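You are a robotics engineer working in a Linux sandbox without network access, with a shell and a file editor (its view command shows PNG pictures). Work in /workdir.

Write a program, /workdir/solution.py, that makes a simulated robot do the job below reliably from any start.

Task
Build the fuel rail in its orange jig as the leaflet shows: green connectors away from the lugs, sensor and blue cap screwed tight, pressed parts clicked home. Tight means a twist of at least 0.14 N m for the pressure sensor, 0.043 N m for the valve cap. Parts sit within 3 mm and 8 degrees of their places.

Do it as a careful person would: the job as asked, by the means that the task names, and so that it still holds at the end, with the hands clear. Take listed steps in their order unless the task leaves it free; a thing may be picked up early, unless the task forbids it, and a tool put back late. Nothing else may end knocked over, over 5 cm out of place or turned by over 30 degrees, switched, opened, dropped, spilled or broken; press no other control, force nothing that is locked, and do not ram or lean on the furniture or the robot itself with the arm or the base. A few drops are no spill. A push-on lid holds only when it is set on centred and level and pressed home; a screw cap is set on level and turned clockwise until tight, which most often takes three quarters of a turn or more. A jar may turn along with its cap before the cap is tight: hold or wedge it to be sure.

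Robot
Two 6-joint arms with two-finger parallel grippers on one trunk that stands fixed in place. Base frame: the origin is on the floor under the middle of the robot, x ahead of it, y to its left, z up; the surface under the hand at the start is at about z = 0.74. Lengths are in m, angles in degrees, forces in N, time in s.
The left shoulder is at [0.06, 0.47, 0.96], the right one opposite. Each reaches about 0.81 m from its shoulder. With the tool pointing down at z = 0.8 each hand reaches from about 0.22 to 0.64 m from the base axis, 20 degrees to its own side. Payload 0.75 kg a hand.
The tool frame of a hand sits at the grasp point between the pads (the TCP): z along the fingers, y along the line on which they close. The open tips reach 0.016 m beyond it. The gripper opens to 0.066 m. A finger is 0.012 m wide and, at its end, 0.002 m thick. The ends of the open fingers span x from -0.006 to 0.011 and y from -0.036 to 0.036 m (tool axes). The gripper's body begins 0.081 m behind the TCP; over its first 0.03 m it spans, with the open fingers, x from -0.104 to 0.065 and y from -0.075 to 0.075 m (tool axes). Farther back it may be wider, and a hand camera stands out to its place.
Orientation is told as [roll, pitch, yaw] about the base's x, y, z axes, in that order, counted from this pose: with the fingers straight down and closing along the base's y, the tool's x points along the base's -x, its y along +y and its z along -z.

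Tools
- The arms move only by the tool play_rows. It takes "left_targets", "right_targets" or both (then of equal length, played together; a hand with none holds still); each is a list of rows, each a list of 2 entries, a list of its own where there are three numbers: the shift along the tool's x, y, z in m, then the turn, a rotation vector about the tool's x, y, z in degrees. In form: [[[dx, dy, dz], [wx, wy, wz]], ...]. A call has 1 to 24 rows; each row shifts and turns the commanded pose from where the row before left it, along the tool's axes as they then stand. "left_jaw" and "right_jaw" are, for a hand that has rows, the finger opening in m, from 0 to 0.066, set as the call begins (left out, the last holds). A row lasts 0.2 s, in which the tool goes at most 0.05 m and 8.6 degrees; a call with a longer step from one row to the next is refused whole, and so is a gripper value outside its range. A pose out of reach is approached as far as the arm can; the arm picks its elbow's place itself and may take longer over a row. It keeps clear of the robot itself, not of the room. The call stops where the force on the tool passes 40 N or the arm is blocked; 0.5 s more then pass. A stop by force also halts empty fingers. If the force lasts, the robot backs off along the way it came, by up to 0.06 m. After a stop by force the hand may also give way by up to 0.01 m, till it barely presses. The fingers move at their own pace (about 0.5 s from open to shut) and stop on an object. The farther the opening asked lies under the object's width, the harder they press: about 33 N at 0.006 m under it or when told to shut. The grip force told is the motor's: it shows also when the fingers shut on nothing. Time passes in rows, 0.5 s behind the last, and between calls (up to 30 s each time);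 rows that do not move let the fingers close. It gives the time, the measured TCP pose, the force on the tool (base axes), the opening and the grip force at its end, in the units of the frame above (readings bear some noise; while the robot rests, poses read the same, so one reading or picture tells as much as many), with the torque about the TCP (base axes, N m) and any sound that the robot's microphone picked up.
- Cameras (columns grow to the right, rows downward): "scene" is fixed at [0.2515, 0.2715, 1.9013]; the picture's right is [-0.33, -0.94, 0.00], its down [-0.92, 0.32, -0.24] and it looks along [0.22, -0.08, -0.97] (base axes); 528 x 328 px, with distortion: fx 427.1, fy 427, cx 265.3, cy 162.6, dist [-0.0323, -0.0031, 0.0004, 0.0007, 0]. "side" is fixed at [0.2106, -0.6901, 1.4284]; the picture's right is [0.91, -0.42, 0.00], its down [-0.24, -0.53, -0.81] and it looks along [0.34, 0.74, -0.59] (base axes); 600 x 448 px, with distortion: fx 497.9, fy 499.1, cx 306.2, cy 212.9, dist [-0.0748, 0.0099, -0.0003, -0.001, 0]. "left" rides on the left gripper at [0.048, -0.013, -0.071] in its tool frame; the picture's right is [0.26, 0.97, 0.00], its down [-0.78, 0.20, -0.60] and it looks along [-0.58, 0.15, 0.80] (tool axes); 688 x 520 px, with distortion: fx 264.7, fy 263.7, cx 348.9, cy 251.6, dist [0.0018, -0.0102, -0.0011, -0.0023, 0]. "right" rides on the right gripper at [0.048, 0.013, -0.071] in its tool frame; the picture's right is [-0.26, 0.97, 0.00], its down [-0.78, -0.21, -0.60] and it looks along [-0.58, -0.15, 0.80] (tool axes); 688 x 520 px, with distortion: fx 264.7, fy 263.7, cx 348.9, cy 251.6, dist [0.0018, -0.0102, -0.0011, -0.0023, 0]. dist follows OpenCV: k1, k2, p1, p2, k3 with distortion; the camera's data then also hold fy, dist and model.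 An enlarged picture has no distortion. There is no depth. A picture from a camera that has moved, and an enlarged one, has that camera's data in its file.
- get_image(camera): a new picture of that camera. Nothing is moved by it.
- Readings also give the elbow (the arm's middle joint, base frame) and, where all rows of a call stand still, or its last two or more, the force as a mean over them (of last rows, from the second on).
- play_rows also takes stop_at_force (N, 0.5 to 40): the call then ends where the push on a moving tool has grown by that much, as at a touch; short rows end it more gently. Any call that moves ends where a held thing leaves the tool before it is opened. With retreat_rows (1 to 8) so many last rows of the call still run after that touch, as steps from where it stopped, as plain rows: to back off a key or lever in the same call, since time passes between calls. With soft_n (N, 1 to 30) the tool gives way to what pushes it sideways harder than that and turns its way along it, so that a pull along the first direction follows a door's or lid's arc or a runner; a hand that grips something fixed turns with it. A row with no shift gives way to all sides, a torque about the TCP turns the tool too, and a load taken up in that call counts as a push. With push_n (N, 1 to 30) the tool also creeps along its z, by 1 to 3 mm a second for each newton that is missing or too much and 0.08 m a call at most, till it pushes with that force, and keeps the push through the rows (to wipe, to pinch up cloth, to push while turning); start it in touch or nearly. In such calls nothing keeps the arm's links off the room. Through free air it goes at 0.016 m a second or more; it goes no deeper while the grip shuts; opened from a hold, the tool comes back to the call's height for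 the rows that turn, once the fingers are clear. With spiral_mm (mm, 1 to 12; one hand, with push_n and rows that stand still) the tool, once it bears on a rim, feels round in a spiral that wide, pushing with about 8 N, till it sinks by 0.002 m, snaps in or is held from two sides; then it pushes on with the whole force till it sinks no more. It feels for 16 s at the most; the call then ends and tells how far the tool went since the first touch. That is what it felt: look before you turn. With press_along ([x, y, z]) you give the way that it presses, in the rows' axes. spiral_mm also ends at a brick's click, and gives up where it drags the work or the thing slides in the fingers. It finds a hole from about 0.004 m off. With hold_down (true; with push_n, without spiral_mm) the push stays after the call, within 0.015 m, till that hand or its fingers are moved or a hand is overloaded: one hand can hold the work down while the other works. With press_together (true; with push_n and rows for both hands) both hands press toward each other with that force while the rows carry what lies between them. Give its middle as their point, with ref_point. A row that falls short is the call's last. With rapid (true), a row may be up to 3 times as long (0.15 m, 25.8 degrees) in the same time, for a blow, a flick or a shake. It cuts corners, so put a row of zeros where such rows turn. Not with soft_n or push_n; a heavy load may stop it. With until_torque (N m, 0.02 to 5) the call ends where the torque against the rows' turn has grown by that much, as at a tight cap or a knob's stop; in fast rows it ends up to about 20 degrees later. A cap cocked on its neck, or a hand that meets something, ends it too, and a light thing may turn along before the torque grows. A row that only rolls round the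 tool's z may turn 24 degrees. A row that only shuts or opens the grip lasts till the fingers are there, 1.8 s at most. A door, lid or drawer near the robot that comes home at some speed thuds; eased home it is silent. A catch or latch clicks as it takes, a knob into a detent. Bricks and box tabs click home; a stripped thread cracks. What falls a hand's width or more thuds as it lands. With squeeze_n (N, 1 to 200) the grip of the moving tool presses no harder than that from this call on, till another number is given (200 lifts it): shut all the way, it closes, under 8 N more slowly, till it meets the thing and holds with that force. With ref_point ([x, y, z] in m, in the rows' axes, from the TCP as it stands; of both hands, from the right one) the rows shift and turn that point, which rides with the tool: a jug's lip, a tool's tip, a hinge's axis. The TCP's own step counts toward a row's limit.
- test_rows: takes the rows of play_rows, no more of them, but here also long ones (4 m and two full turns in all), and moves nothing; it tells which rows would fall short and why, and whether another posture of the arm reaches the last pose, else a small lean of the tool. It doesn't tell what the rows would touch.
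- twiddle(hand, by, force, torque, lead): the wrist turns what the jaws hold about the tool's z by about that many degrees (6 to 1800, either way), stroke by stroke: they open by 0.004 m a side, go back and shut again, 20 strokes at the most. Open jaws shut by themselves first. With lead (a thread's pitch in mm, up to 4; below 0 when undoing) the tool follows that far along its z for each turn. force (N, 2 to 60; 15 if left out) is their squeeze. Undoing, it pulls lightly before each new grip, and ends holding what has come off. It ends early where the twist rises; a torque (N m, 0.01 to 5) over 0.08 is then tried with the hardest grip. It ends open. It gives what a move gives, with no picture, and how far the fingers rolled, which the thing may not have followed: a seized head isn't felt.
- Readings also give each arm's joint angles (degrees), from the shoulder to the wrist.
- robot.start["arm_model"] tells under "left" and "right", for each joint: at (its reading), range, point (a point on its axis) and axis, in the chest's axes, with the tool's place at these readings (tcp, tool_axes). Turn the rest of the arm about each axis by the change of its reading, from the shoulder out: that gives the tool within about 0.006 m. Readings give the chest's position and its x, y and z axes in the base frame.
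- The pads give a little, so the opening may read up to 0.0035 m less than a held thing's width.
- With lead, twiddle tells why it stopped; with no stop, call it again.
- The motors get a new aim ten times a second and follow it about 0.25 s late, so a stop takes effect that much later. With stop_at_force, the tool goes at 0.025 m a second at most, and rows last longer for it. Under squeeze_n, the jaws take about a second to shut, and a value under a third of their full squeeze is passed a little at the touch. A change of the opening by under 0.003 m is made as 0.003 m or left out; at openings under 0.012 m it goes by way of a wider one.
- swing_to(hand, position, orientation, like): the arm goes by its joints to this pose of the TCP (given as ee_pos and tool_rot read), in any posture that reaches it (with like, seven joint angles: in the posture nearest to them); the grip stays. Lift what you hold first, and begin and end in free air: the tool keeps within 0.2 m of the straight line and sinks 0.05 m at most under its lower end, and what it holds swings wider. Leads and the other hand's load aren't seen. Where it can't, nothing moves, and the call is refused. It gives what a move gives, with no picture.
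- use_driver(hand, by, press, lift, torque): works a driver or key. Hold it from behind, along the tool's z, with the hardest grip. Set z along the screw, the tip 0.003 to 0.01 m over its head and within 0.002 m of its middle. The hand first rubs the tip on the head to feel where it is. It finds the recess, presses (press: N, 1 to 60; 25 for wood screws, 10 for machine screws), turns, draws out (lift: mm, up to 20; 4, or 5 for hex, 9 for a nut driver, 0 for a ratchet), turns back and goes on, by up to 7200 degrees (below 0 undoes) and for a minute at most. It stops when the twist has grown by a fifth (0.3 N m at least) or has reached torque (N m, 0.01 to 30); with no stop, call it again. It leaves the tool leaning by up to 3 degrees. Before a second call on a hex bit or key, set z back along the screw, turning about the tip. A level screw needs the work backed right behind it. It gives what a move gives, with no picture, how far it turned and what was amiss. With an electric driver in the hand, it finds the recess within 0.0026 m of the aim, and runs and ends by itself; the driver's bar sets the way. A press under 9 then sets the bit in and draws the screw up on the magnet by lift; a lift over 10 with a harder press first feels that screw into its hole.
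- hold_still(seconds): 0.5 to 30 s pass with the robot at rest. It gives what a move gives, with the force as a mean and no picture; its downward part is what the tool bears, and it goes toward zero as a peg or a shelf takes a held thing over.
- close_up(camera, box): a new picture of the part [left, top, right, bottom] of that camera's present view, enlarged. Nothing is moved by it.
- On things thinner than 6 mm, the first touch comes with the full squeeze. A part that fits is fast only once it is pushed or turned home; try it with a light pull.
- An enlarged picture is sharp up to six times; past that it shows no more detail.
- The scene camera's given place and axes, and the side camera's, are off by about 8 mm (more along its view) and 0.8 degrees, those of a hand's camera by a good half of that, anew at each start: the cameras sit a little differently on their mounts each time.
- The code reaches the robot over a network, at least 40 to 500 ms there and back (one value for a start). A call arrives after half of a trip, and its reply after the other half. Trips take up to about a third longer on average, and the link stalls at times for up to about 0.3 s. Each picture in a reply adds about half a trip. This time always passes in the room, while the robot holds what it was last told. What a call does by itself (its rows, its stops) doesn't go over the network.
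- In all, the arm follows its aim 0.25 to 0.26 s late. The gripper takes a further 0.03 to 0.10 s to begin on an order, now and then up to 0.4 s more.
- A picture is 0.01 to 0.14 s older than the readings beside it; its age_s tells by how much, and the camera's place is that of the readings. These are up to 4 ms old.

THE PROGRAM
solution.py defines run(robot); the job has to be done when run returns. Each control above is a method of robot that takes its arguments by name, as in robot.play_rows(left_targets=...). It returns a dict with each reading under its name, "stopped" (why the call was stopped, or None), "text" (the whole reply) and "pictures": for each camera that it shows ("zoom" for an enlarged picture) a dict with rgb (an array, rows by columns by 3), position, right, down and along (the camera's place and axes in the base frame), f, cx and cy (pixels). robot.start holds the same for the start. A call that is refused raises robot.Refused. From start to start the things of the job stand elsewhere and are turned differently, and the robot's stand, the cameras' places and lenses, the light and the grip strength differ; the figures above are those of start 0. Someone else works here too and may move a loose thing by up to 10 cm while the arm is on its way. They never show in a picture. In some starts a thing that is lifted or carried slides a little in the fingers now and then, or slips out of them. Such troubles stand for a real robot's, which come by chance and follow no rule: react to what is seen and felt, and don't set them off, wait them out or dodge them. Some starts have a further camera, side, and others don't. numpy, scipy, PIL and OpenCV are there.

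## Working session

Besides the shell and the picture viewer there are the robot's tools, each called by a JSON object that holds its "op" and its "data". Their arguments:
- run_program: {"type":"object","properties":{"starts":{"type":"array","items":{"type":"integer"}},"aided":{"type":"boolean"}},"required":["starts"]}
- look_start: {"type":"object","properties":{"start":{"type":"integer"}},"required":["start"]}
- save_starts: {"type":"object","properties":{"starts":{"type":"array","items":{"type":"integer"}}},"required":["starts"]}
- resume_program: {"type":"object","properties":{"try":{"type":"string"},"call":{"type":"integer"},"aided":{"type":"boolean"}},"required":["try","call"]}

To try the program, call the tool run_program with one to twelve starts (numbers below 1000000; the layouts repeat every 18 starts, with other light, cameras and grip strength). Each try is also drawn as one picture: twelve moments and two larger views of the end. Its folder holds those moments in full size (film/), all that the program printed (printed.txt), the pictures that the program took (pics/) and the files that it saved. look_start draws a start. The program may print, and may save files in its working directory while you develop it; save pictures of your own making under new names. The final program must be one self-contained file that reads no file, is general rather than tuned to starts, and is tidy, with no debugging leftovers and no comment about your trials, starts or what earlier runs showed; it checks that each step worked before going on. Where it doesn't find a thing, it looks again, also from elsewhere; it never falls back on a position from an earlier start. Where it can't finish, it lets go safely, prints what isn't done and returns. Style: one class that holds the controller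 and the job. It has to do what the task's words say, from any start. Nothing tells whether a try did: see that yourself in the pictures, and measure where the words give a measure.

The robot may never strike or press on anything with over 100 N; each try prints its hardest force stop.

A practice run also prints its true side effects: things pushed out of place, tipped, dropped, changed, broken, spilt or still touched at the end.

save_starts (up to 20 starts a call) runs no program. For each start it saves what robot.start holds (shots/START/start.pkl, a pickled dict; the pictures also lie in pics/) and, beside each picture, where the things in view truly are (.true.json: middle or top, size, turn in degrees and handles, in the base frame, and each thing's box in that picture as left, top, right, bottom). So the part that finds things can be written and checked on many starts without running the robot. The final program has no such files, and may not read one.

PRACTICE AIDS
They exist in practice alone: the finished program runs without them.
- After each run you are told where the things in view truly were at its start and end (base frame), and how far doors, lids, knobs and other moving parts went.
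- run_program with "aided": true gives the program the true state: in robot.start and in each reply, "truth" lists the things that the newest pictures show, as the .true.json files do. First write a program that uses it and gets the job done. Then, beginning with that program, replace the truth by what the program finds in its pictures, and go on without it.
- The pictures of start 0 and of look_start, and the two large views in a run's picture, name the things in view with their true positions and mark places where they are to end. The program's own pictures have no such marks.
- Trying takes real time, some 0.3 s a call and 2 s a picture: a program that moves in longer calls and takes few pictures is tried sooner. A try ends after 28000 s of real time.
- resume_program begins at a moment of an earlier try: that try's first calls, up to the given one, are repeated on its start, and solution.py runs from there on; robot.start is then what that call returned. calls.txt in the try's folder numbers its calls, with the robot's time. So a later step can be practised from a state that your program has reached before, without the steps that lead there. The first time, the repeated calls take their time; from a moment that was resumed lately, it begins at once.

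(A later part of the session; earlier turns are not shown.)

```bash
cd /workdir; cat src/c_vision.py; cat tmp/x132.py; cat tmp/x135.py
```

```text
# ---------------------------------------------------------------- seeing

PAINT_HUES = np.array([0, 0, 0, 40, 29, 60, 83, 75, 174, 238]) * DEG
PAINT_DEPTHS = np.array([1, 1, 1, 0.98, 1.25, 1.16, 1.3, 0.78, 0.75, 0.76])


def project(view, points):
    """Pixels of points that are given in the camera's frame."""
    return points[..., :2] / np.maximum(points[..., 2:], 2.0) * view.focal + view.centre


def rays(view, pixels):
    """The directions in the world that these pixels look along."""
    flat = (np.asarray(pixels) - view.centre) / view.focal
    return np.concatenate([flat, np.ones_like(flat[..., :1])], -1) @ view.pose[:3, :3].T


def on_level(view, pixels, height):
    """Where these pixels' rays meet a level."""
    way, eye = rays(view, pixels), view.pose[:3, 3]
    return eye + way * ((height - eye[2]) / np.minimum(way[..., 2:], -1e-3))


def fill(image, pixels, value):
    corners = cv2.convexHull(np.clip(pixels * 8, -1e6, 1e6).round().astype(np.int32))
    cv2.fillConvexPoly(image, corners, value, shift=3)


def in_sight(view, points):
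    """The pixels of points given in the camera's frame, and whether these are in the picture and past the fingers."""
    pixels = project(view, points)
    whole = np.clip(pixels.round(), 0, np.array(view.masked.shape[::-1]) - 1).astype(int)
    return pixels, (points[..., 2] > 20) & (view.masked[whole[..., 1], whole[..., 0]] == 0)


@lru_cache(6)
def tones_of(photo):
    """Log brightness and two log colour ratios of a photo (its bytes, size and table's grey), zero for that grey."""
    data, size, grey = photo
    rgb = cv2.GaussianBlur(np.frombuffer(data, np.uint8).reshape(size).astype(np.float32), (0, 0), 0.8)
    logs = cv2.log(cv2.transform(rgb, np.c_[np.diag(128 / np.array(grey)), np.full(3, 8)]))
    mix = np.float32([[1 / 3, 1 / 3, 1 / 3, -np.log(136)], [1, -1, 0, 0], [0.5, 0.5, -1, 0]])
    return cv2.transform(logs, mix)


def likeness(tones, paint, width=12 * DEG):
    """How well tones agree with a paint, from 0 to 1."""
    light, a, b = np.moveaxis(tones, -1, 0)
    depth = np.hypot(a, b) + 1e-6
    agreement = (a * np.cos(PAINT_HUES[paint]) + b * np.sin(PAINT_HUES[paint])) / depth
    coloured = np.exp((agreement - 1) / width ** 2) * np.clip(depth / PAINT_DEPTHS[paint] / 0.3 - 1, 0, 1)
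    plain = np.clip((0.5 - depth) / 0.2, 0, 1)
    return np.where(paint > BLACK, coloured, np.where(paint == BLACK, plain * np.clip(-light / 0.3 - 0.7, 0, 1), plain))


def edges(view, shape, pose, blockers=()):
    """The edges of a drawing that the picture can show, where the (drawing, pose) blockers let it."""
    to_camera = inverse(view.pose) @ pose
    eye = inverse(to_camera)[:3, 3]
    rows = outline(shape, eye)
    rows = rows[in_sight(view, carried(to_camera, rows[:, :3]))[1]]
    rows = rows[~hidden(shape, rows[:, :3] + 0.25 * rows[:, 9:12], eye)]
    for other, other_pose in blockers:
        to_other = inverse(other_pose) @ pose
        points, other_eye = carried(to_other, rows[:, :3] + 0.8 * unit(eye - rows[:, :3])), carried(to_other, eye)
        near = np.linalg.norm(np.cross(other.middle - other_eye, unit(points - other_eye)), axis=1) < other.radius
        if near.any():
            near[near] = hidden(other, points[near], other_eye)
            rows = rows[~near]
    return rows


def trace(view, rows, pose):
    """Pixels of edge rows, the way across each, and how fast it moves that way with the drawing's pose."""
    to_camera = inverse(view.pose) @ pose
    rotation, points = to_camera[:3, :3], carried(to_camera, rows[:, :3])
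    pixels = project(view, points)
    along = unit(project(view, points + 0.05 * rows[:, 3:6] @ rotation.T) - pixels)
    across = along[:, ::-1] * [1, -1]
    way = ((project(view, points + 0.05 * rows[:, 6:9] @ rotation.T) - pixels) * across).sum(1)
    across *= np.where(way < 0, -1, 1)[:, None]
    pull = np.c_[across, -(across * points[:, :2]).sum(1) / points[:, 2]] * (view.focal / points[:, 2:]) @ rotation
    return pixels, across, np.c_[pull, np.cross(rows[:, :3], pull)]


def misses(view, rows, pixels, across, width):
    """How far the picture's edge lies from each drawn one, and how sure it is that there is one."""
    steps = np.arange(-int(3 * width) - 5, int(3 * width) + 6)
    profile = 0
    for aside in (-2, 0, 2):
        at = pixels[:, None] + across[:, None] * steps[:, None] + aside * across[:, None, ::-1] * [1, -1]
        profile = profile + cv2.remap(tones_of(view.photo), at.astype(np.float32), None, cv2.INTER_LINEAR,
                                      borderMode=cv2.BORDER_REPLICATE) / 3
    tints = np.exp(profile[..., :1] * 0.5) * profile * [0, 0.7, 0.7] + np.exp(profile[..., :1] * 0.5) * [2, 0, 0]
    slope = np.linalg.norm(tints[:, 2:] - tints[:, :-2], axis=2)[:, 1:-1] / 2
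    before, here, after = slope[:, :-2], slope[:, 1:-1], slope[:, 2:]
    peak = (here >= before) & (here > after)
    offsets = steps[3:-3] + np.where(peak, 0.5 * (before - after) / np.minimum(before - 2 * here + after, -1e-9), 0)
    inner, outer = rows[:, 12:13].astype(int), rows[:, 13:14].astype(int)
    beyond = np.where(outer == BACKDROP, 1 - 0.8 * (inner > BLACK) * likeness(profile[:, 6:], inner),
                      0.1 + 0.9 * likeness(profile[:, 6:], outer))
    darker = np.where((inner == BLACK) & (outer == BACKDROP) & (profile[:, :-6, 0] > profile[:, 6:, 0]), 0.3, 1)
    strength = peak * here ** 2 / (here ** 2 + 0.018 ** 2) * (0.1 + 0.9 * likeness(profile[:, :-6], inner))
    weights = strength * beyond * darker * np.exp(-0.5 * (offsets / width) ** 2)
    total = weights.sum(1)
    return (weights * offsets).sum(1) / (total + 1e-9), total / (total + 0.15)


def refine(views, shape, pose, doubt, widths=(3, 2, 1.5, 1, 1), blockers=(), expected=None):
    """Moves a drawing onto its edges in the views; `doubt` is the covariance of the expected pose at its middle."""
    expected = pose if expected is None else expected
    to_middle = adjoint(shift(*-shape.middle))
    belief = to_middle.T @ np.linalg.inv(doubt) @ to_middle
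    seen, evidence, support = [], np.zeros((6, 6)), [np.zeros(1)]
    for k, width in enumerate(widths):
        if k % 3 == 0:
            seen = [(view, edges(view, shape, pose, blockers)) for view in views]
            seen = [(view, rows) for view, rows in seen if len(rows) > 5]
        evidence, pull, support = np.zeros((6, 6)), belief @ difference(pose, expected), [np.zeros(1)]
        for view, rows in seen:
            pixels, across, slopes = trace(view, rows, pose)
            offsets, sure = misses(view, rows, pixels, across, width)
            weighted = slopes.T * sure / (2 * width) ** 2
            evidence += weighted @ slopes
            pull += weighted @ offsets
            support.append(sure[rows[:, 12] != rows[:, 13]])
        pose = pose @ nudge(np.linalg.solve(evidence + belief, pull))
    support, stray = np.concatenate(support), difference(pose, expected)
    return Record(pose=pose, score=support.mean(), count=len(support), evidence=evidence,
                  stray=np.sqrt(stray @ belief @ stray))


@lru_cache(36)
def edge_lines(photo):
    """The pixels on edges, with one bit for each of eight directions in which they are crossed."""
    tones = tones_of(photo)
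    gx, gy = cv2.Sobel(tones, -1, 1, 0), cv2.Sobel(tones, -1, 0, 1)
    best = ((gx * gx + gy * gy) * np.float32([1, 0.4, 0.4])).argmax(2)[..., None]
    gx, gy = np.take_along_axis(gx, best, 2)[..., 0], np.take_along_axis(gy, best, 2)[..., 0]
    lines = cv2.Canny((gx * 1000).astype(np.int16), (gy * 1000).astype(np.int16), 110, 180, L2gradient=True) > 0
    direction = np.arctan2(gy, gx) * 8 / np.pi
    return np.packbits([lines & (abs((direction - k + 4) % 8 - 4) < 0.9) for k in range(8)], axis=0)


@lru_cache(4)
def edge_distances(photo):
    """For eight directions, each pixel's distance to the nearest edge that is crossed in that direction."""
    return np.array([np.minimum(cv2.distanceTransform(1 - lines, cv2.DIST_L2, 3), 99).astype(np.float16)
                     for lines in np.unpackbits(edge_lines(photo), axis=0)])


def direction_bins(across):
    return np.round(np.arctan2(across[:, 1], across[:, 0]) * 8 / np.pi).astype(int) % 8


def search(view, shape, pose, doubt, rng, blockers=()):
    """Finds a drawing that may lie many pixels off, by breeding the poses whose outline comes nearest to edges."""
    rows = edges(view, shape, pose, blockers)
    rows = rows[rows[:, 12] != rows[:, 13]]
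    rows = rows[::max(1, len(rows) // 150)]
    if len(rows) < 20:
        return pose
    pixels, across, _ = trace(view, rows, pose)
    root = adjoint(shift(*shape.middle)) @ np.linalg.cholesky(doubt)
    slopes = np.stack([project(view, carried(inverse(view.pose) @ pose @ nudge(1e-3 * step), rows[:, :3])) - pixels
                       for step in root.T]) * 1e3
    reach = max(np.sqrt((slopes ** 2).sum((0, 2)).mean()), 4.0)
    bins, last = direction_bins(across), np.array(view.masked.shape[::-1]) - 1
    trials = rng.normal(size=(2000, 6))
    for cap in np.geomspace(min(reach, 25), 3, 3 + int(2 * np.log2(reach / 3))):
        at = np.clip(pixels + np.tensordot(trials, slopes, 1) + 0.5, 0, last).astype(int)
        cost = np.minimum(edge_distances(view.photo)[bins, at[..., 1], at[..., 0]], cap).mean(1) / cap
        best = trials[np.argsort(cost + 0.002 * (trials ** 2).sum(1))[:40]]
        trials = np.vstack([best, best[rng.integers(0, 20, 500)] +
                            0.6 * rng.multivariate_normal(np.zeros(6), np.cov(best.T), 500)])
    return pose @ nudge(root @ trials[0])


def plan_view(view, image, height, corner, size, cell):
    """A picture redrawn from above as if all of it lay at one height, and which cells it shows."""
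    x, y = np.meshgrid(corner[0] + cell * np.arange(size[0]), corner[1] + cell * np.arange(size[1]))
    points = carried(inverse(view.pose), np.stack([x, y, np.full(x.shape, height)], -1))
    pixels, shown = in_sight(view, points)
    return cv2.remap(image, pixels.astype(np.float32), None, cv2.INTER_LINEAR), shown


def jig_guess(view):
    """The level pose at which the jig's blocks best cover what is orange in the picture, and how well."""
    cell, half = 4.0, 56
    corner = view.pose[:2, 3] - 640
    orange = np.float32(likeness(tones_of(view.photo), ORANGE, 9 * DEG))
    orange, shown = plan_view(view, orange, 22.0, corner, (320, 320), cell)
    orange = cv2.GaussianBlur(np.float32(orange * shown), (0, 0), 1.5)
    best = Record(score=0.0, pose=None)
    for yaw in np.arange(0, 360, 4) * DEG:
        pattern = np.zeros((2 * half + 1, 2 * half + 1), np.float32)
        for box in ORANGE_BLOCKS + [(190, 200, -14, 14), (-200, -190, -14, 14)]:
            fill(pattern, carried(turn('z', yaw), block(*box, 0, 1))[:, :2] / cell + half, 1.0)
        _, score, _, at = cv2.minMaxLoc(cv2.matchTemplate(orange, pattern / pattern.sum(), cv2.TM_CCORR))
        if score > best.score:
            best = Record(score=score, pose=shift(*(corner + (np.array(at) + half) * cell)) @ turn('z', yaw))
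    return best


def silhouette(view, things, lowest=-np.inf):
    """The pixels that (drawing, pose) things cover, leaving out their pieces below some height."""
    covered = np.zeros(view.masked.shape, np.uint8)
    for shape, pose in things:
        to_camera = inverse(view.pose) @ pose
        for hull in shape.hulls:
            corners = carried(to_camera, hull)
            if hull[:, 2].max() > lowest and corners[:, 2].min() > 5:
                fill(covered, project(view, corners), 1)
    return covered


def square(size):
    return np.ones((size, size), np.uint8)


def disc(radius):
    return cv2.getStructuringElement(cv2.MORPH_ELLIPSE, (2 * radius + 1,) * 2)


def pixel_sizes(view, pixels):
    """How wide these pixels are where they show the table."""
    sight = carried(inverse(view.pose), on_level(view, pixels, 10.0))
    return np.minimum(sight[..., 2] / view.focal * np.sqrt(unit(sight)[..., 2]), 2.0)


def patches(view, paint, things):
    """Middles and areas of the patches of a paint that known things don't explain; bare metal shows by its edges."""
    known = silhouette(view, things) | view.masked
    if paint not in (BRASS, GREEN, BLUE):
        known |= silhouette(view, [(FIXTURE, np.eye(4))], 12)
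    size = np.median(pixel_sizes(view, np.argwhere(np.ones((9, 9))) * PICTURE / 8))
    if paint == METAL:
        known = cv2.dilate(known, square(9))
        for pixel in trace(view, edges(view, FIXTURE, np.eye(4)), np.eye(4))[0]:
            cv2.circle(known, pixel.round().astype(int), int(6 / size), 1, -1)
        lines, doubled = np.unpackbits(edge_lines(view.photo) * (known == 0), axis=0), np.arange(8) * np.pi / 4
        weights = np.float32([np.ones(8), np.cos(doubled), np.sin(doubled)])
        total, cos, sin = [cv2.GaussianBlur(layer, (0, 0), 11 / size) for layer in np.tensordot(weights, lines, 1)]
        rounded = (total - np.hypot(cos, sin)) / size
        peaks = (rounded == cv2.dilate(rounded, square(int(30 / size)))) & (rounded > 0.03)
        return [(at[::-1], 2000 * rounded[tuple(at)]) for at in np.argwhere(peaks)]
    marked = np.uint8((likeness(tones_of(view.photo), paint, 9 * DEG) > 0.5) & (cv2.dilate(known, square(3)) == 0))
    marked = cv2.morphologyEx(marked, cv2.MORPH_CLOSE, square(3))
    marked = cv2.morphologyEx(marked, cv2.MORPH_OPEN, disc(int(4.5 / size) if paint == BLACK else 1))
    _, _, stats, middles = cv2.connectedComponentsWithStats(marked)
    return list(zip(middles[1:], stats[1:, cv2.CC_STAT_AREA] * pixel_sizes(view, middles[1:]) ** 2))


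def resting_turns(kind):
    """The turns in which a part of this kind may be found."""
    step = min(30.0, 500 / DRAWINGS[kind].radius)
    return [turn('z', yaw * DEG) @ turn('y', tilt * DEG) @ turn('z', spin * DEG) for tilt, spin in MARKS[kind][3]
            for yaw in (np.arange(0, 360, step) if tilt % 180 or kind == 'rail' else [0])]


def slide(view, shape, pose, reach):
    """Shifts a drawing across the picture to where its outline is nearest to edges; gives the misfit too."""
    depth = carried(inverse(view.pose) @ pose, shape.middle)[2]
    rows = edges(view, shape, pose)
    rows = rows[rows[:, 12] != rows[:, 13]]
    rows = rows[::max(1, len(rows) // 100)]
    if len(rows) < 15:
        return 1.0, pose
    pixels, across, _ = trace(view, rows, pose)
    scale, steps = view.focal / depth, np.arange(-reach, reach + 0.1, 1.0)
    offsets = np.stack(np.meshgrid(steps, steps), -1).reshape(-1, 2)
    at = np.clip(pixels + scale * offsets[:, None] + 0.5, 0, np.array(view.masked.shape[::-1]) - 1).astype(int)
    distances = edge_distances(view.photo)[direction_bins(across), at[..., 1], at[..., 0]]
    misfit = np.minimum(distances / (2.5 * scale), 1).mean(1)
    middle = carried(pose, shape.middle)
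    moved = on_level(view, project(view, carried(inverse(view.pose), middle)) + scale * offsets[misfit.argmin()],
                     middle[2])
    return misfit.min(), shift(*(moved - middle)) @ pose


def agreement(views, shape, pose, blockers):
    """The share of a drawing's outline that the views bear out, and how many whole views of it they amount to."""
    shares, weights = [0.0], [1e-6]
    for view in views:
        rows = edges(view, shape, pose, blockers)
        rows = rows[rows[:, 12] != rows[:, 13]]
        if len(rows) > 10:
            pixels, across, _ = trace(view, rows, pose)
            column, row = pixels.round().astype(int).T
            near = np.clip(2.5 - edge_distances(view.photo)[direction_bins(across), row, column], 0, 1)
            shares.append((misses(view, rows, pixels, across, 1.0)[1] * (0.3 + 0.7 * near)).mean())
            weights.append(showing(view, shape, pose))
    return np.average(shares, weights=weights), sum(weights)


def showing(view, shape, pose):
    """How much of a drawing is in a view."""
    return in_sight(view, carried(inverse(view.pose) @ pose, shape.corners))[1].mean()
exec(open('/workdir/tmp/replay.py').read())
d='/workdir/runs/060_start132'
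job=offline(d+'/state0679.pkl')
views=views_of(job,d,398,679)
P=carried(job.base,(213,-6,749))
print('bush at',P, 'open', job.in_the_open(P))
ims=[]
for v in views:
    px,ok=in_sight(v,carried(inverse(v.pose),P[None]))
    if ok[0] and 0<px[0,0]<688 and 0<px[0,1]<520:
        im=overlay(v,[],None); cv2.circle(im,tuple(px[0].astype(int)),45,(0,255,0),1); cv2.putText(im,str(v.n),(10,30),0,1,(0,255,255),2)
        for x in (180,200):
            e=project(v,carried(inverse(v.pose)@job.base,np.array([(x,y,740) for y in range(-200,200,10)])))
            for p in e: cv2.circle(im,tuple(np.clip(p,-9,999).astype(int)),1,(0,0,255),-1)
        ims.append(im); print(v.n,v.arm.name,px.round(),[(np.round(p),round(a)) for p,a in patches(v,BLACK,job.blockers()) if np.linalg.norm(p-px[0])<200])
ims=ims[:9]+[np.zeros_like(ims[0])]*(9-len(ims[:9]))
cv2.imwrite('/workdir/tmp/m.png',cv2.resize(np.vstack([np.hstack(ims[k:k+3]) for k in (0,3,6)]),None,fx=.65,fy=.65,interpolation=cv2.INTER_AREA))
exec(open('/workdir/tmp/t1.py').read())
job=offline('/workdir/runs/060_start135/state0351.pkl')
part=[p for p in job.parts if p.kind=='damper'][0]
print(part.pose.round(2)); print([r1(job.shoulder(a)) for a in job.arms])
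pts=carried(part.pose,part.drawing.skin)
print('barred along y', [int(job.heights(np.array([103.,y,0]),0,part)) for y in range(60,220,10)])
for way in SPINS[::2,:3,0]:
    sunk=[(job.heights(pts+g*way,0,part)>pts[:,2]+1).mean() for g in (0,8,20)]
    starts=hand_turns(job.rng,40000,52)
    starts[:,:3,3]=job.rng.choice(pts,40000)-job.rng.uniform(4,14,(40000,1))*way-starts[:,:3,:3]@(PAD_X,0,TIP)
    out=[]
    for arm in job.arms:
        poses=starts[job.joints(arm,starts)[1]&(starts[:,2,3]>0)][:1500]
        c=[job.effort(arm,shift(*g*way)@poses,(0,0),part) for g in (0,15,30)]
        out.append((len(poses),[int(np.isfinite(x).sum()) for x in c],int(np.isfinite(np.max(c,0)).sum())))
    print(way.round(1),np.round(sunk,2),out,[round(job.room_at(part,g*way),1) for g in (20,45)])
```

```bash
cd /workdir; cat src/g_handle.py
```

```text
    # ------------------------------------------------------------ choosing grasps

    def effort(self, arm, poses, spans, part):
        """How awkward and how tight tool poses are, with the fingers shut and open as far as their spans tell."""
        lean, (q, usable) = np.pi - slant(poses), self.joints(arm, poses)
        usable &= lean < 52 * DEG
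        stretched = (shoulder_load(q, part.weight) > SHOULDER_LIFTS) * (1 + np.maximum(q[:, 1] / DEG - 48, 0) ** 2 / 25)
        strained = np.maximum(strain(q), strain(self.joints(arm, shift(z=25) @ poses)[0]))
        cost, spans = np.where(usable, 2 * lean + strained + stretched, np.inf), np.broadcast_to(spans, (len(q), 2))
        for setback in arm.setbacks:
            cost += 4 * ((abs(poses - setback)[:, :3] @ (25, 25, 25, 1)).max(1) < 15)
        for shut, wide in np.unique(spans[usable], axis=0):
            rows = (spans == (shut, wide)).all(1)
            for opening, give in ((wide, 2.8), (shut, 1.5)):
                rows &= np.isfinite(cost)
                room = self.headroom(poses[rows], fingers(opening), 1, part)
                cost[rows] += np.where(room < -give, np.inf, (room < 0.8) * (3 - room))
            rows &= np.isfinite(cost)
            for margin, price in ((3, 1.5), (6, 0.4)):
                cost[rows] += price * (self.headroom(poses[rows], fingers(wide), margin, part) < 0.8)
            room = self.headroom(poses[rows], HAND_SKIN, 6, part)
            cost[rows] += np.where(room < 2, np.inf, np.maximum(25 - room, 0) / 25 + np.maximum(8 - room, 0))
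        return cost

    def delivery_effort(self, arm, poses):
        """The effort of taking what the arm holds to these tool poses."""
        cost = self.effort(arm, poses, grasps_of(arm.held.kind).spans[arm.held.grasp], arm.held)
        return np.where(arm.pinned & (self.joints(arm, poses)[0][:, 1] < arm.q[1]), np.inf, cost)

    @staticmethod
    def askew(kind, leans):
        """The drawback of fitting a part whose axis leans against the hand's; leaning one way, it hides its seat."""
        awry = leans / DEG - 3
        return 0.0 if kind == 'rail' else np.where(abs(awry - 5) < 35, (awry / np.where(awry > 0, 12, 9)) ** 2, np.inf)

    @staticmethod
    def over_a_stroke(kind, costs):
        """From the efforts at each spin, the worst in the quarter turn that a screwed part has to make from there."""
        return np.max([np.roll(costs, k, -1) for k in range(7)], axis=0) if kind in PITCHES else costs

    def fitting_efforts(self, part, seat):
        """For each arm and grasp, the effort of fitting the part with it."""
        grasps = grasps_of(part.kind)
        drawbacks = np.where(grasps.ends == TOP, grasps.drawbacks + self.askew(part.kind, grasps.leans), np.inf)
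        costs, rows = np.array([drawbacks, drawbacks]), np.isfinite(drawbacks)
        for arm, cost in zip(self.arms, costs):
            cost[rows] += self.effort(arm, seat @ inverse(grasps.poses[rows]), grasps.spans[rows], part)
            if part.kind not in KEYED:
                spun = self.over_a_stroke(part.kind, cost.reshape(-1, len(SPINS)))
                cost[:] = np.repeat(spun.min(1), len(SPINS))
        return costs

    def picking_efforts(self, part, pose, fitting, detour=SETTING):
        """For each arm and grasp, the effort of picking the part up at a pose and of all that has to follow."""
        grasps, costs = grasps_of(part.kind), []
        poses, stands = pose @ inverse(grasps.poses), (part.kind not in LYING) & (abs(grasps.leans) < 41 * DEG)
        for arm, own, other in zip(self.arms, fitting, fitting[::-1]):
            handing = np.where((grasps.ends == FOOT) & (abs(grasps.leans) > 55 * DEG), HANDING + other.min(), np.inf)
            setting = detour + np.where(stands | (part.kind == 'rail'), 0, HANDING) + fitting.min()
            onward = np.min([own, handing, setting], axis=0)
            costs.append(self.effort(arm, poses, grasps.spans, part) + grasps.drawbacks + onward)
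        return np.array(costs)

    def plan_meeting(self, giver, fitting):
        """The other arm's best grasp on what the giver holds, its effort, and where the giver should hold it out."""
        part, taker, best = giver.held, self.other(giver), Record(cost=np.inf)
        grasps, costs = grasps_of(part.kind), fitting[self.arms.index(taker)].copy()
        takes, rows = part.in_hand @ inverse(grasps.poses), np.argsort(costs)[:150]
        for opening in np.unique(grasps.openings[rows]):
            same = rows[grasps.openings[rows] == opening]
            points = np.vstack([fingers(opening), fingers(opening - 9), HAND_SKIN[::2]])
            points = points @ np.swapaxes(takes[same, :3, :3], 1, 2) + takes[same, None, :3, 3]
            gaps = distance_from(hand_hulls(giver.opening + 3), points).min(1)
            costs[same] += np.where(gaps > 1.5, 4 / np.maximum(gaps, 1.5), np.inf)
        spots = carried(self.base, self.rng.uniform((290, -90, 80), (460, 90, 190), (4000, 3)) + (0, 0, TABLE_HEIGHT))
        poses = shift(*spots.T) @ hand_turns(self.rng, 4000, 80)
        for grasp in rows[np.argsort(costs[rows])[:8]]:
            cost, hands = costs[grasp] + spots[:, 2] / 150, ((giver, poses), (taker, poses @ takes[grasp]))
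            for arm, options in hands:
                q, usable = self.joints(arm, options)
                cost = cost + np.where(usable, strain(q) + 0.3 * (np.pi - slant(options)) ** 4, np.inf)
            for k in np.argsort(cost)[:20]:
                if cost[k] < best.cost and all(self.headroom(options[k], self.riders(arm), 30) > 25 and
                                               self.headroom(options[k] @ shift(z=-130), HAND_SKIN, 5) > 0
                                               for arm, options in hands):
                    best = Record(cost=cost[k], grasp=grasp, pose=poses[k], fitting=costs[grasp])
        return best

    def rests_for(self, part):
        """The turns in which a held part is best set down: steady, with the fingers side by side over the table."""
        tilts = {'rail': (0,), 'ring': (0, 45, 135)}.get(part.kind, (0, 90, 180))
        spins = {'rail': 360, 'injector': 180, 'sensor': 60}.get(part.kind, 15)
        rests = np.array([turn('y', tilt * DEG) @ turn('z', spin * DEG) for tilt in tilts
                          for spin in range(0, 360, spins)])
        rests[:, 2, 3] = 0.3 - (part.drawing.corners @ rests[:, 2, :3].T).min(0)
        hands = rests @ inverse(part.in_hand)
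        tips = (fingers(grasps_of(part.kind).openings[part.grasp]) @ hands[:, 2, :3].T + hands[:, 2, 3]).min(0)
        drops = np.maximum(1.5 - tips, 0)
        awry = abs(hands[:, 2, 1]) + drops / 8 + 9 * (np.pi - slant(hands) > 52 * DEG) + \
            (part.kind in LYING) * abs(rests[:, 2, 2]) - (part.kind == 'ring') * rests[:, 2, 2]
        return (shift(z=drops) @ rests)[awry < awry.min() + 0.1]

    def plan_setting(self, arm, fitting):
        """A free place on the table for what the arm holds, from which it is best taken further."""
        part, rests, count = arm.held, self.rests_for(arm.held), 40000
        spots = np.c_[self.rng.uniform(240, 700, count), self.rng.normal(0, 260, count), np.zeros(count)]
        poses = shift(*(carried(self.base, spots) * (1, 1, 0)).T) @ turn('z', self.rng.uniform(0, 2 * np.pi, count)) @ \
            rests[self.rng.integers(len(rests), size=count)]
        q, free = self.joints(arm, poses @ inverse(part.in_hand))
        free &= (strain(q) < 4) & (q[:, 1] > (arm.q[1] if arm.pinned else -np.pi))
        with self.as_built(self.steps[:self.last_step(part)]):
            for point in part.drawing.skin[::3]:
                spots = poses[free, :3, :3] @ point + poses[free, :3, 3]
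                free[free] = (self.heights(spots, 12 if part.kind == 'rail' else 22) == 0) & self.on_bench(spots, 15)
            poses, swings = poses[free][:2000], abs(q - arm.q).max(1)[free][:2000]
            costs = self.delivery_effort(arm, poses @ inverse(part.in_hand)) / 2 + swings
            rows = []
            for taker in self.arms:
                beyond = np.maximum(np.linalg.norm(poses[:, :2, 3] - self.shoulder(taker)[:2], axis=1) - 500, 0)
                order = np.argsort(costs + beyond / 30 + self.rng.uniform(0, 1.2, len(costs)))
                rows += [k for k in order[:20] if np.isfinite(costs[k])]
            rows.sort(key=lambda k: costs[k] + self.picking_efforts(part, poses[k], fitting, 3 * SETTING).min())
        return next((pose for pose in poses[rows] if self.overloaded(arm, arm.q) or
                     self.route(arm, shift(z=20) @ pose @ inverse(part.in_hand))[1] < 8), None)

    # ------------------------------------------------------------ handling

    def slipped(self, arm):
        """Whether the fingers have shut on nothing where they should hold a part."""
        return arm.held is not None and arm.opening < grasps_of(arm.held.kind).widths[arm.held.grasp] - 6

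    def standoff(self, arm, pose, part):
        """A pose back along the tool's axis, with room for the hand, from which the camera sees the work."""
        poses = pose @ shift(z=-np.arange(50, 130, 10))
        return poses[np.argmax(self.headroom(poses, self.riders(arm), 5, part) > 6)]

    def close_on(self, arm, part, grasp, pose):
        """Comes in along the tool's axis and shuts the fingers on a part; gives its pose in the hand, if gripped."""
        grasps = grasps_of(part.kind)
        arm.jaw, planned, depth = grasps.openings[grasp], grasps.poses[grasp], grasps.depths[grasp]
        goal, spot, long = pose @ inverse(planned), np.array([PAD_X, 0, depth]), part.kind == 'rail'
        aim, overlap = goal @ shift(z=2.5 * long), max(TIP - depth, 2.0)
        for back in (30, 12):
            near = aim @ shift(z=-back)
            self.drive(arm, self.straight(arm, self.pose(arm), near, 20) + self.straight(arm, near, aim, 6), True)
            miss = carried(inverse(self.pose(arm)) @ goal, spot) - spot
            if miss[2] > 7 or (miss[2] < overlap / 2 and (long or np.hypot(miss[0], miss[2]) < 1.6)):
                break
            aim = aim @ shift(*miss)
        if np.linalg.norm(miss) < 7 and miss[2] < overlap + 0.5:
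            self.grip(arm, 0.0, squeeze_n=SQUEEZES.get(part.kind, 200))
            if -6 < arm.opening - grasps.widths[grasp] < 2.5:
                return shift(*miss * (1, 0, 1)) @ planned
        arm.setbacks.append(goal)
        self.grip(arm, grasps.openings[grasp])
        self.move(arm, self.pose(arm) @ shift(z=-40), 12)
        return None

    def let_go(self, arm, back=40):
        """Opens the fingers and draws them back along their axis."""
        part, arm.held, arm.pinned = arm.held, None, False
        self.grip(arm, max(grasps_of(part.kind).openings[part.grasp], arm.jaw))
        self.move(arm, self.pose(arm) @ shift(z=-back), 12)

    def take(self, part, fitting):
        """Grips a part with the grasp that suits what follows, after a close look at it; gives the arm that has it."""
        grasps, arm = grasps_of(part.kind), None
        for _ in range(4):
            costs, poses = self.picking_efforts(part, part.pose, fitting), part.pose @ inverse(grasps.poses)
            if arm:
                swings = np.arccos(np.clip(((poses[:, :3, :3] * self.pose(arm)[:3, :3]).sum((1, 2)) - 1) / 2, -1, 1))
                costs += 0.7
                costs[self.arms.index(arm)] += np.minimum(swings, 0.7) - 0.7
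            index, grasp = np.unravel_index(costs.argmin(), costs.shape)
            if np.isinf(costs.min()):
                return None
            if arm is self.arms[index] and swings[grasp] < 0.7:
                break
            arm = self.arms[index]
            arm.jaw = min(grasps.openings[grasp] + 20, OPEN)
            self.travel(arm, self.standoff(arm, poses[grasp], part))
            if not self.examine(arm, part):
                arm.setbacks.append(poses[grasp])
                self.look_for(part)
                return None
        in_hand = self.close_on(arm, part, grasp, part.pose)
        if in_hand is None:
            return None
        arm.held, part.in_hand, part.grasp, part.pose = part, in_hand, grasp, None
        return arm

    def pick(self, part, fitting):
        """Takes a part and lifts it, after making room at it if need be; gives the arm that has it."""
        for _ in range(5):
            if part.pose is None or not self.free(part):
                break
        arm = None if part.pose is None else self.take(part, fitting)
        if arm:
            self.move(arm, shift(z=30) @ self.pose(arm), 8)
        return arm

    def still_holds(self, arm):
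        """Tells whether the part is still in the hand; one that has slipped out is looked for."""
        if self.slipped(arm):
            part = arm.held
            part.pose = self.pose(arm) @ part.in_hand
            self.let_go(arm)
            self.look_for(part)
        return arm.held is not None

    def put_down(self, arm, fitting):
        """Sets the held part on a free place of the table; tells whether there was one."""
        part = arm.held
        for _ in range(3):
            pose, before = self.plan_setting(arm, fitting), part.in_hand
            if pose is None or not self.travel(arm, shift(z=20) @ pose @ inverse(before)):
                return pose is not None
            seen = self.examine_held(arm, self.picture(arm, self.framing(part, self.pose(arm) @ before, 12), 3))
            if not apart(before, part.in_hand, 10, 8):
                break
        self.move(arm, pose @ inverse(part.in_hand), 4, True)
        part.pose = shift(z=0.3 - carried(pose, part.drawing.corners)[:, 2].min()) @ pose
        self.let_go(arm)
        if not seen or abs(np.sin(2 * slant(pose))) > 0.5:
            self.look_for(part)
        return True

    def lower(self, arm):
        """Lowers the held part onto whatever is under it, and lets it go there."""
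        part = arm.held
        self.move(arm, shift(z=1 - self.headroom(self.pose(arm), self.riders(arm), 1)) @ self.pose(arm), 4)
        part.pose = self.pose(arm) @ part.in_hand
        self.let_go(arm)
        self.look_for(part)

    def hand_over(self, giver, meeting):
        """The giver holds the part out by its foot, and the other hand takes it by its top."""
        part, taker = giver.held, self.other(giver)
        grasps = grasps_of(part.kind)
        if not self.travel(giver, meeting.pose):
            return
        pose = self.pose(giver) @ part.in_hand
        goal, taker.jaw = pose @ inverse(grasps.poses[meeting.grasp]), min(grasps.openings[meeting.grasp] + 20, OPEN)
        self.travel(taker, goal @ shift(z=-130), alone=False)
        self.move(taker, goal @ shift(z=-50), 30)
        view, in_hand = self.picture(taker, self.framing(part, pose, 12), 3), None
        tool = self.pose(giver)
        fit = self.follow_held(view, part, tool, 1.0, [(fingertip_drawing(giver.opening), tool)])
        if fit.merit > LIKELY and apart(pose, fit.pose, 10, 12):
            part.in_hand = inverse(tool) @ fit.pose
        elif fit.merit > LIKELY:
            in_hand = self.close_on(taker, part, meeting.grasp, fit.pose)
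        if in_hand is None:
            self.move(taker, goal @ shift(z=-130), 30)
            return
        self.let_go(giver, 110)
        taker.held, part.in_hand, part.grasp = part, in_hand, meeting.grasp
```

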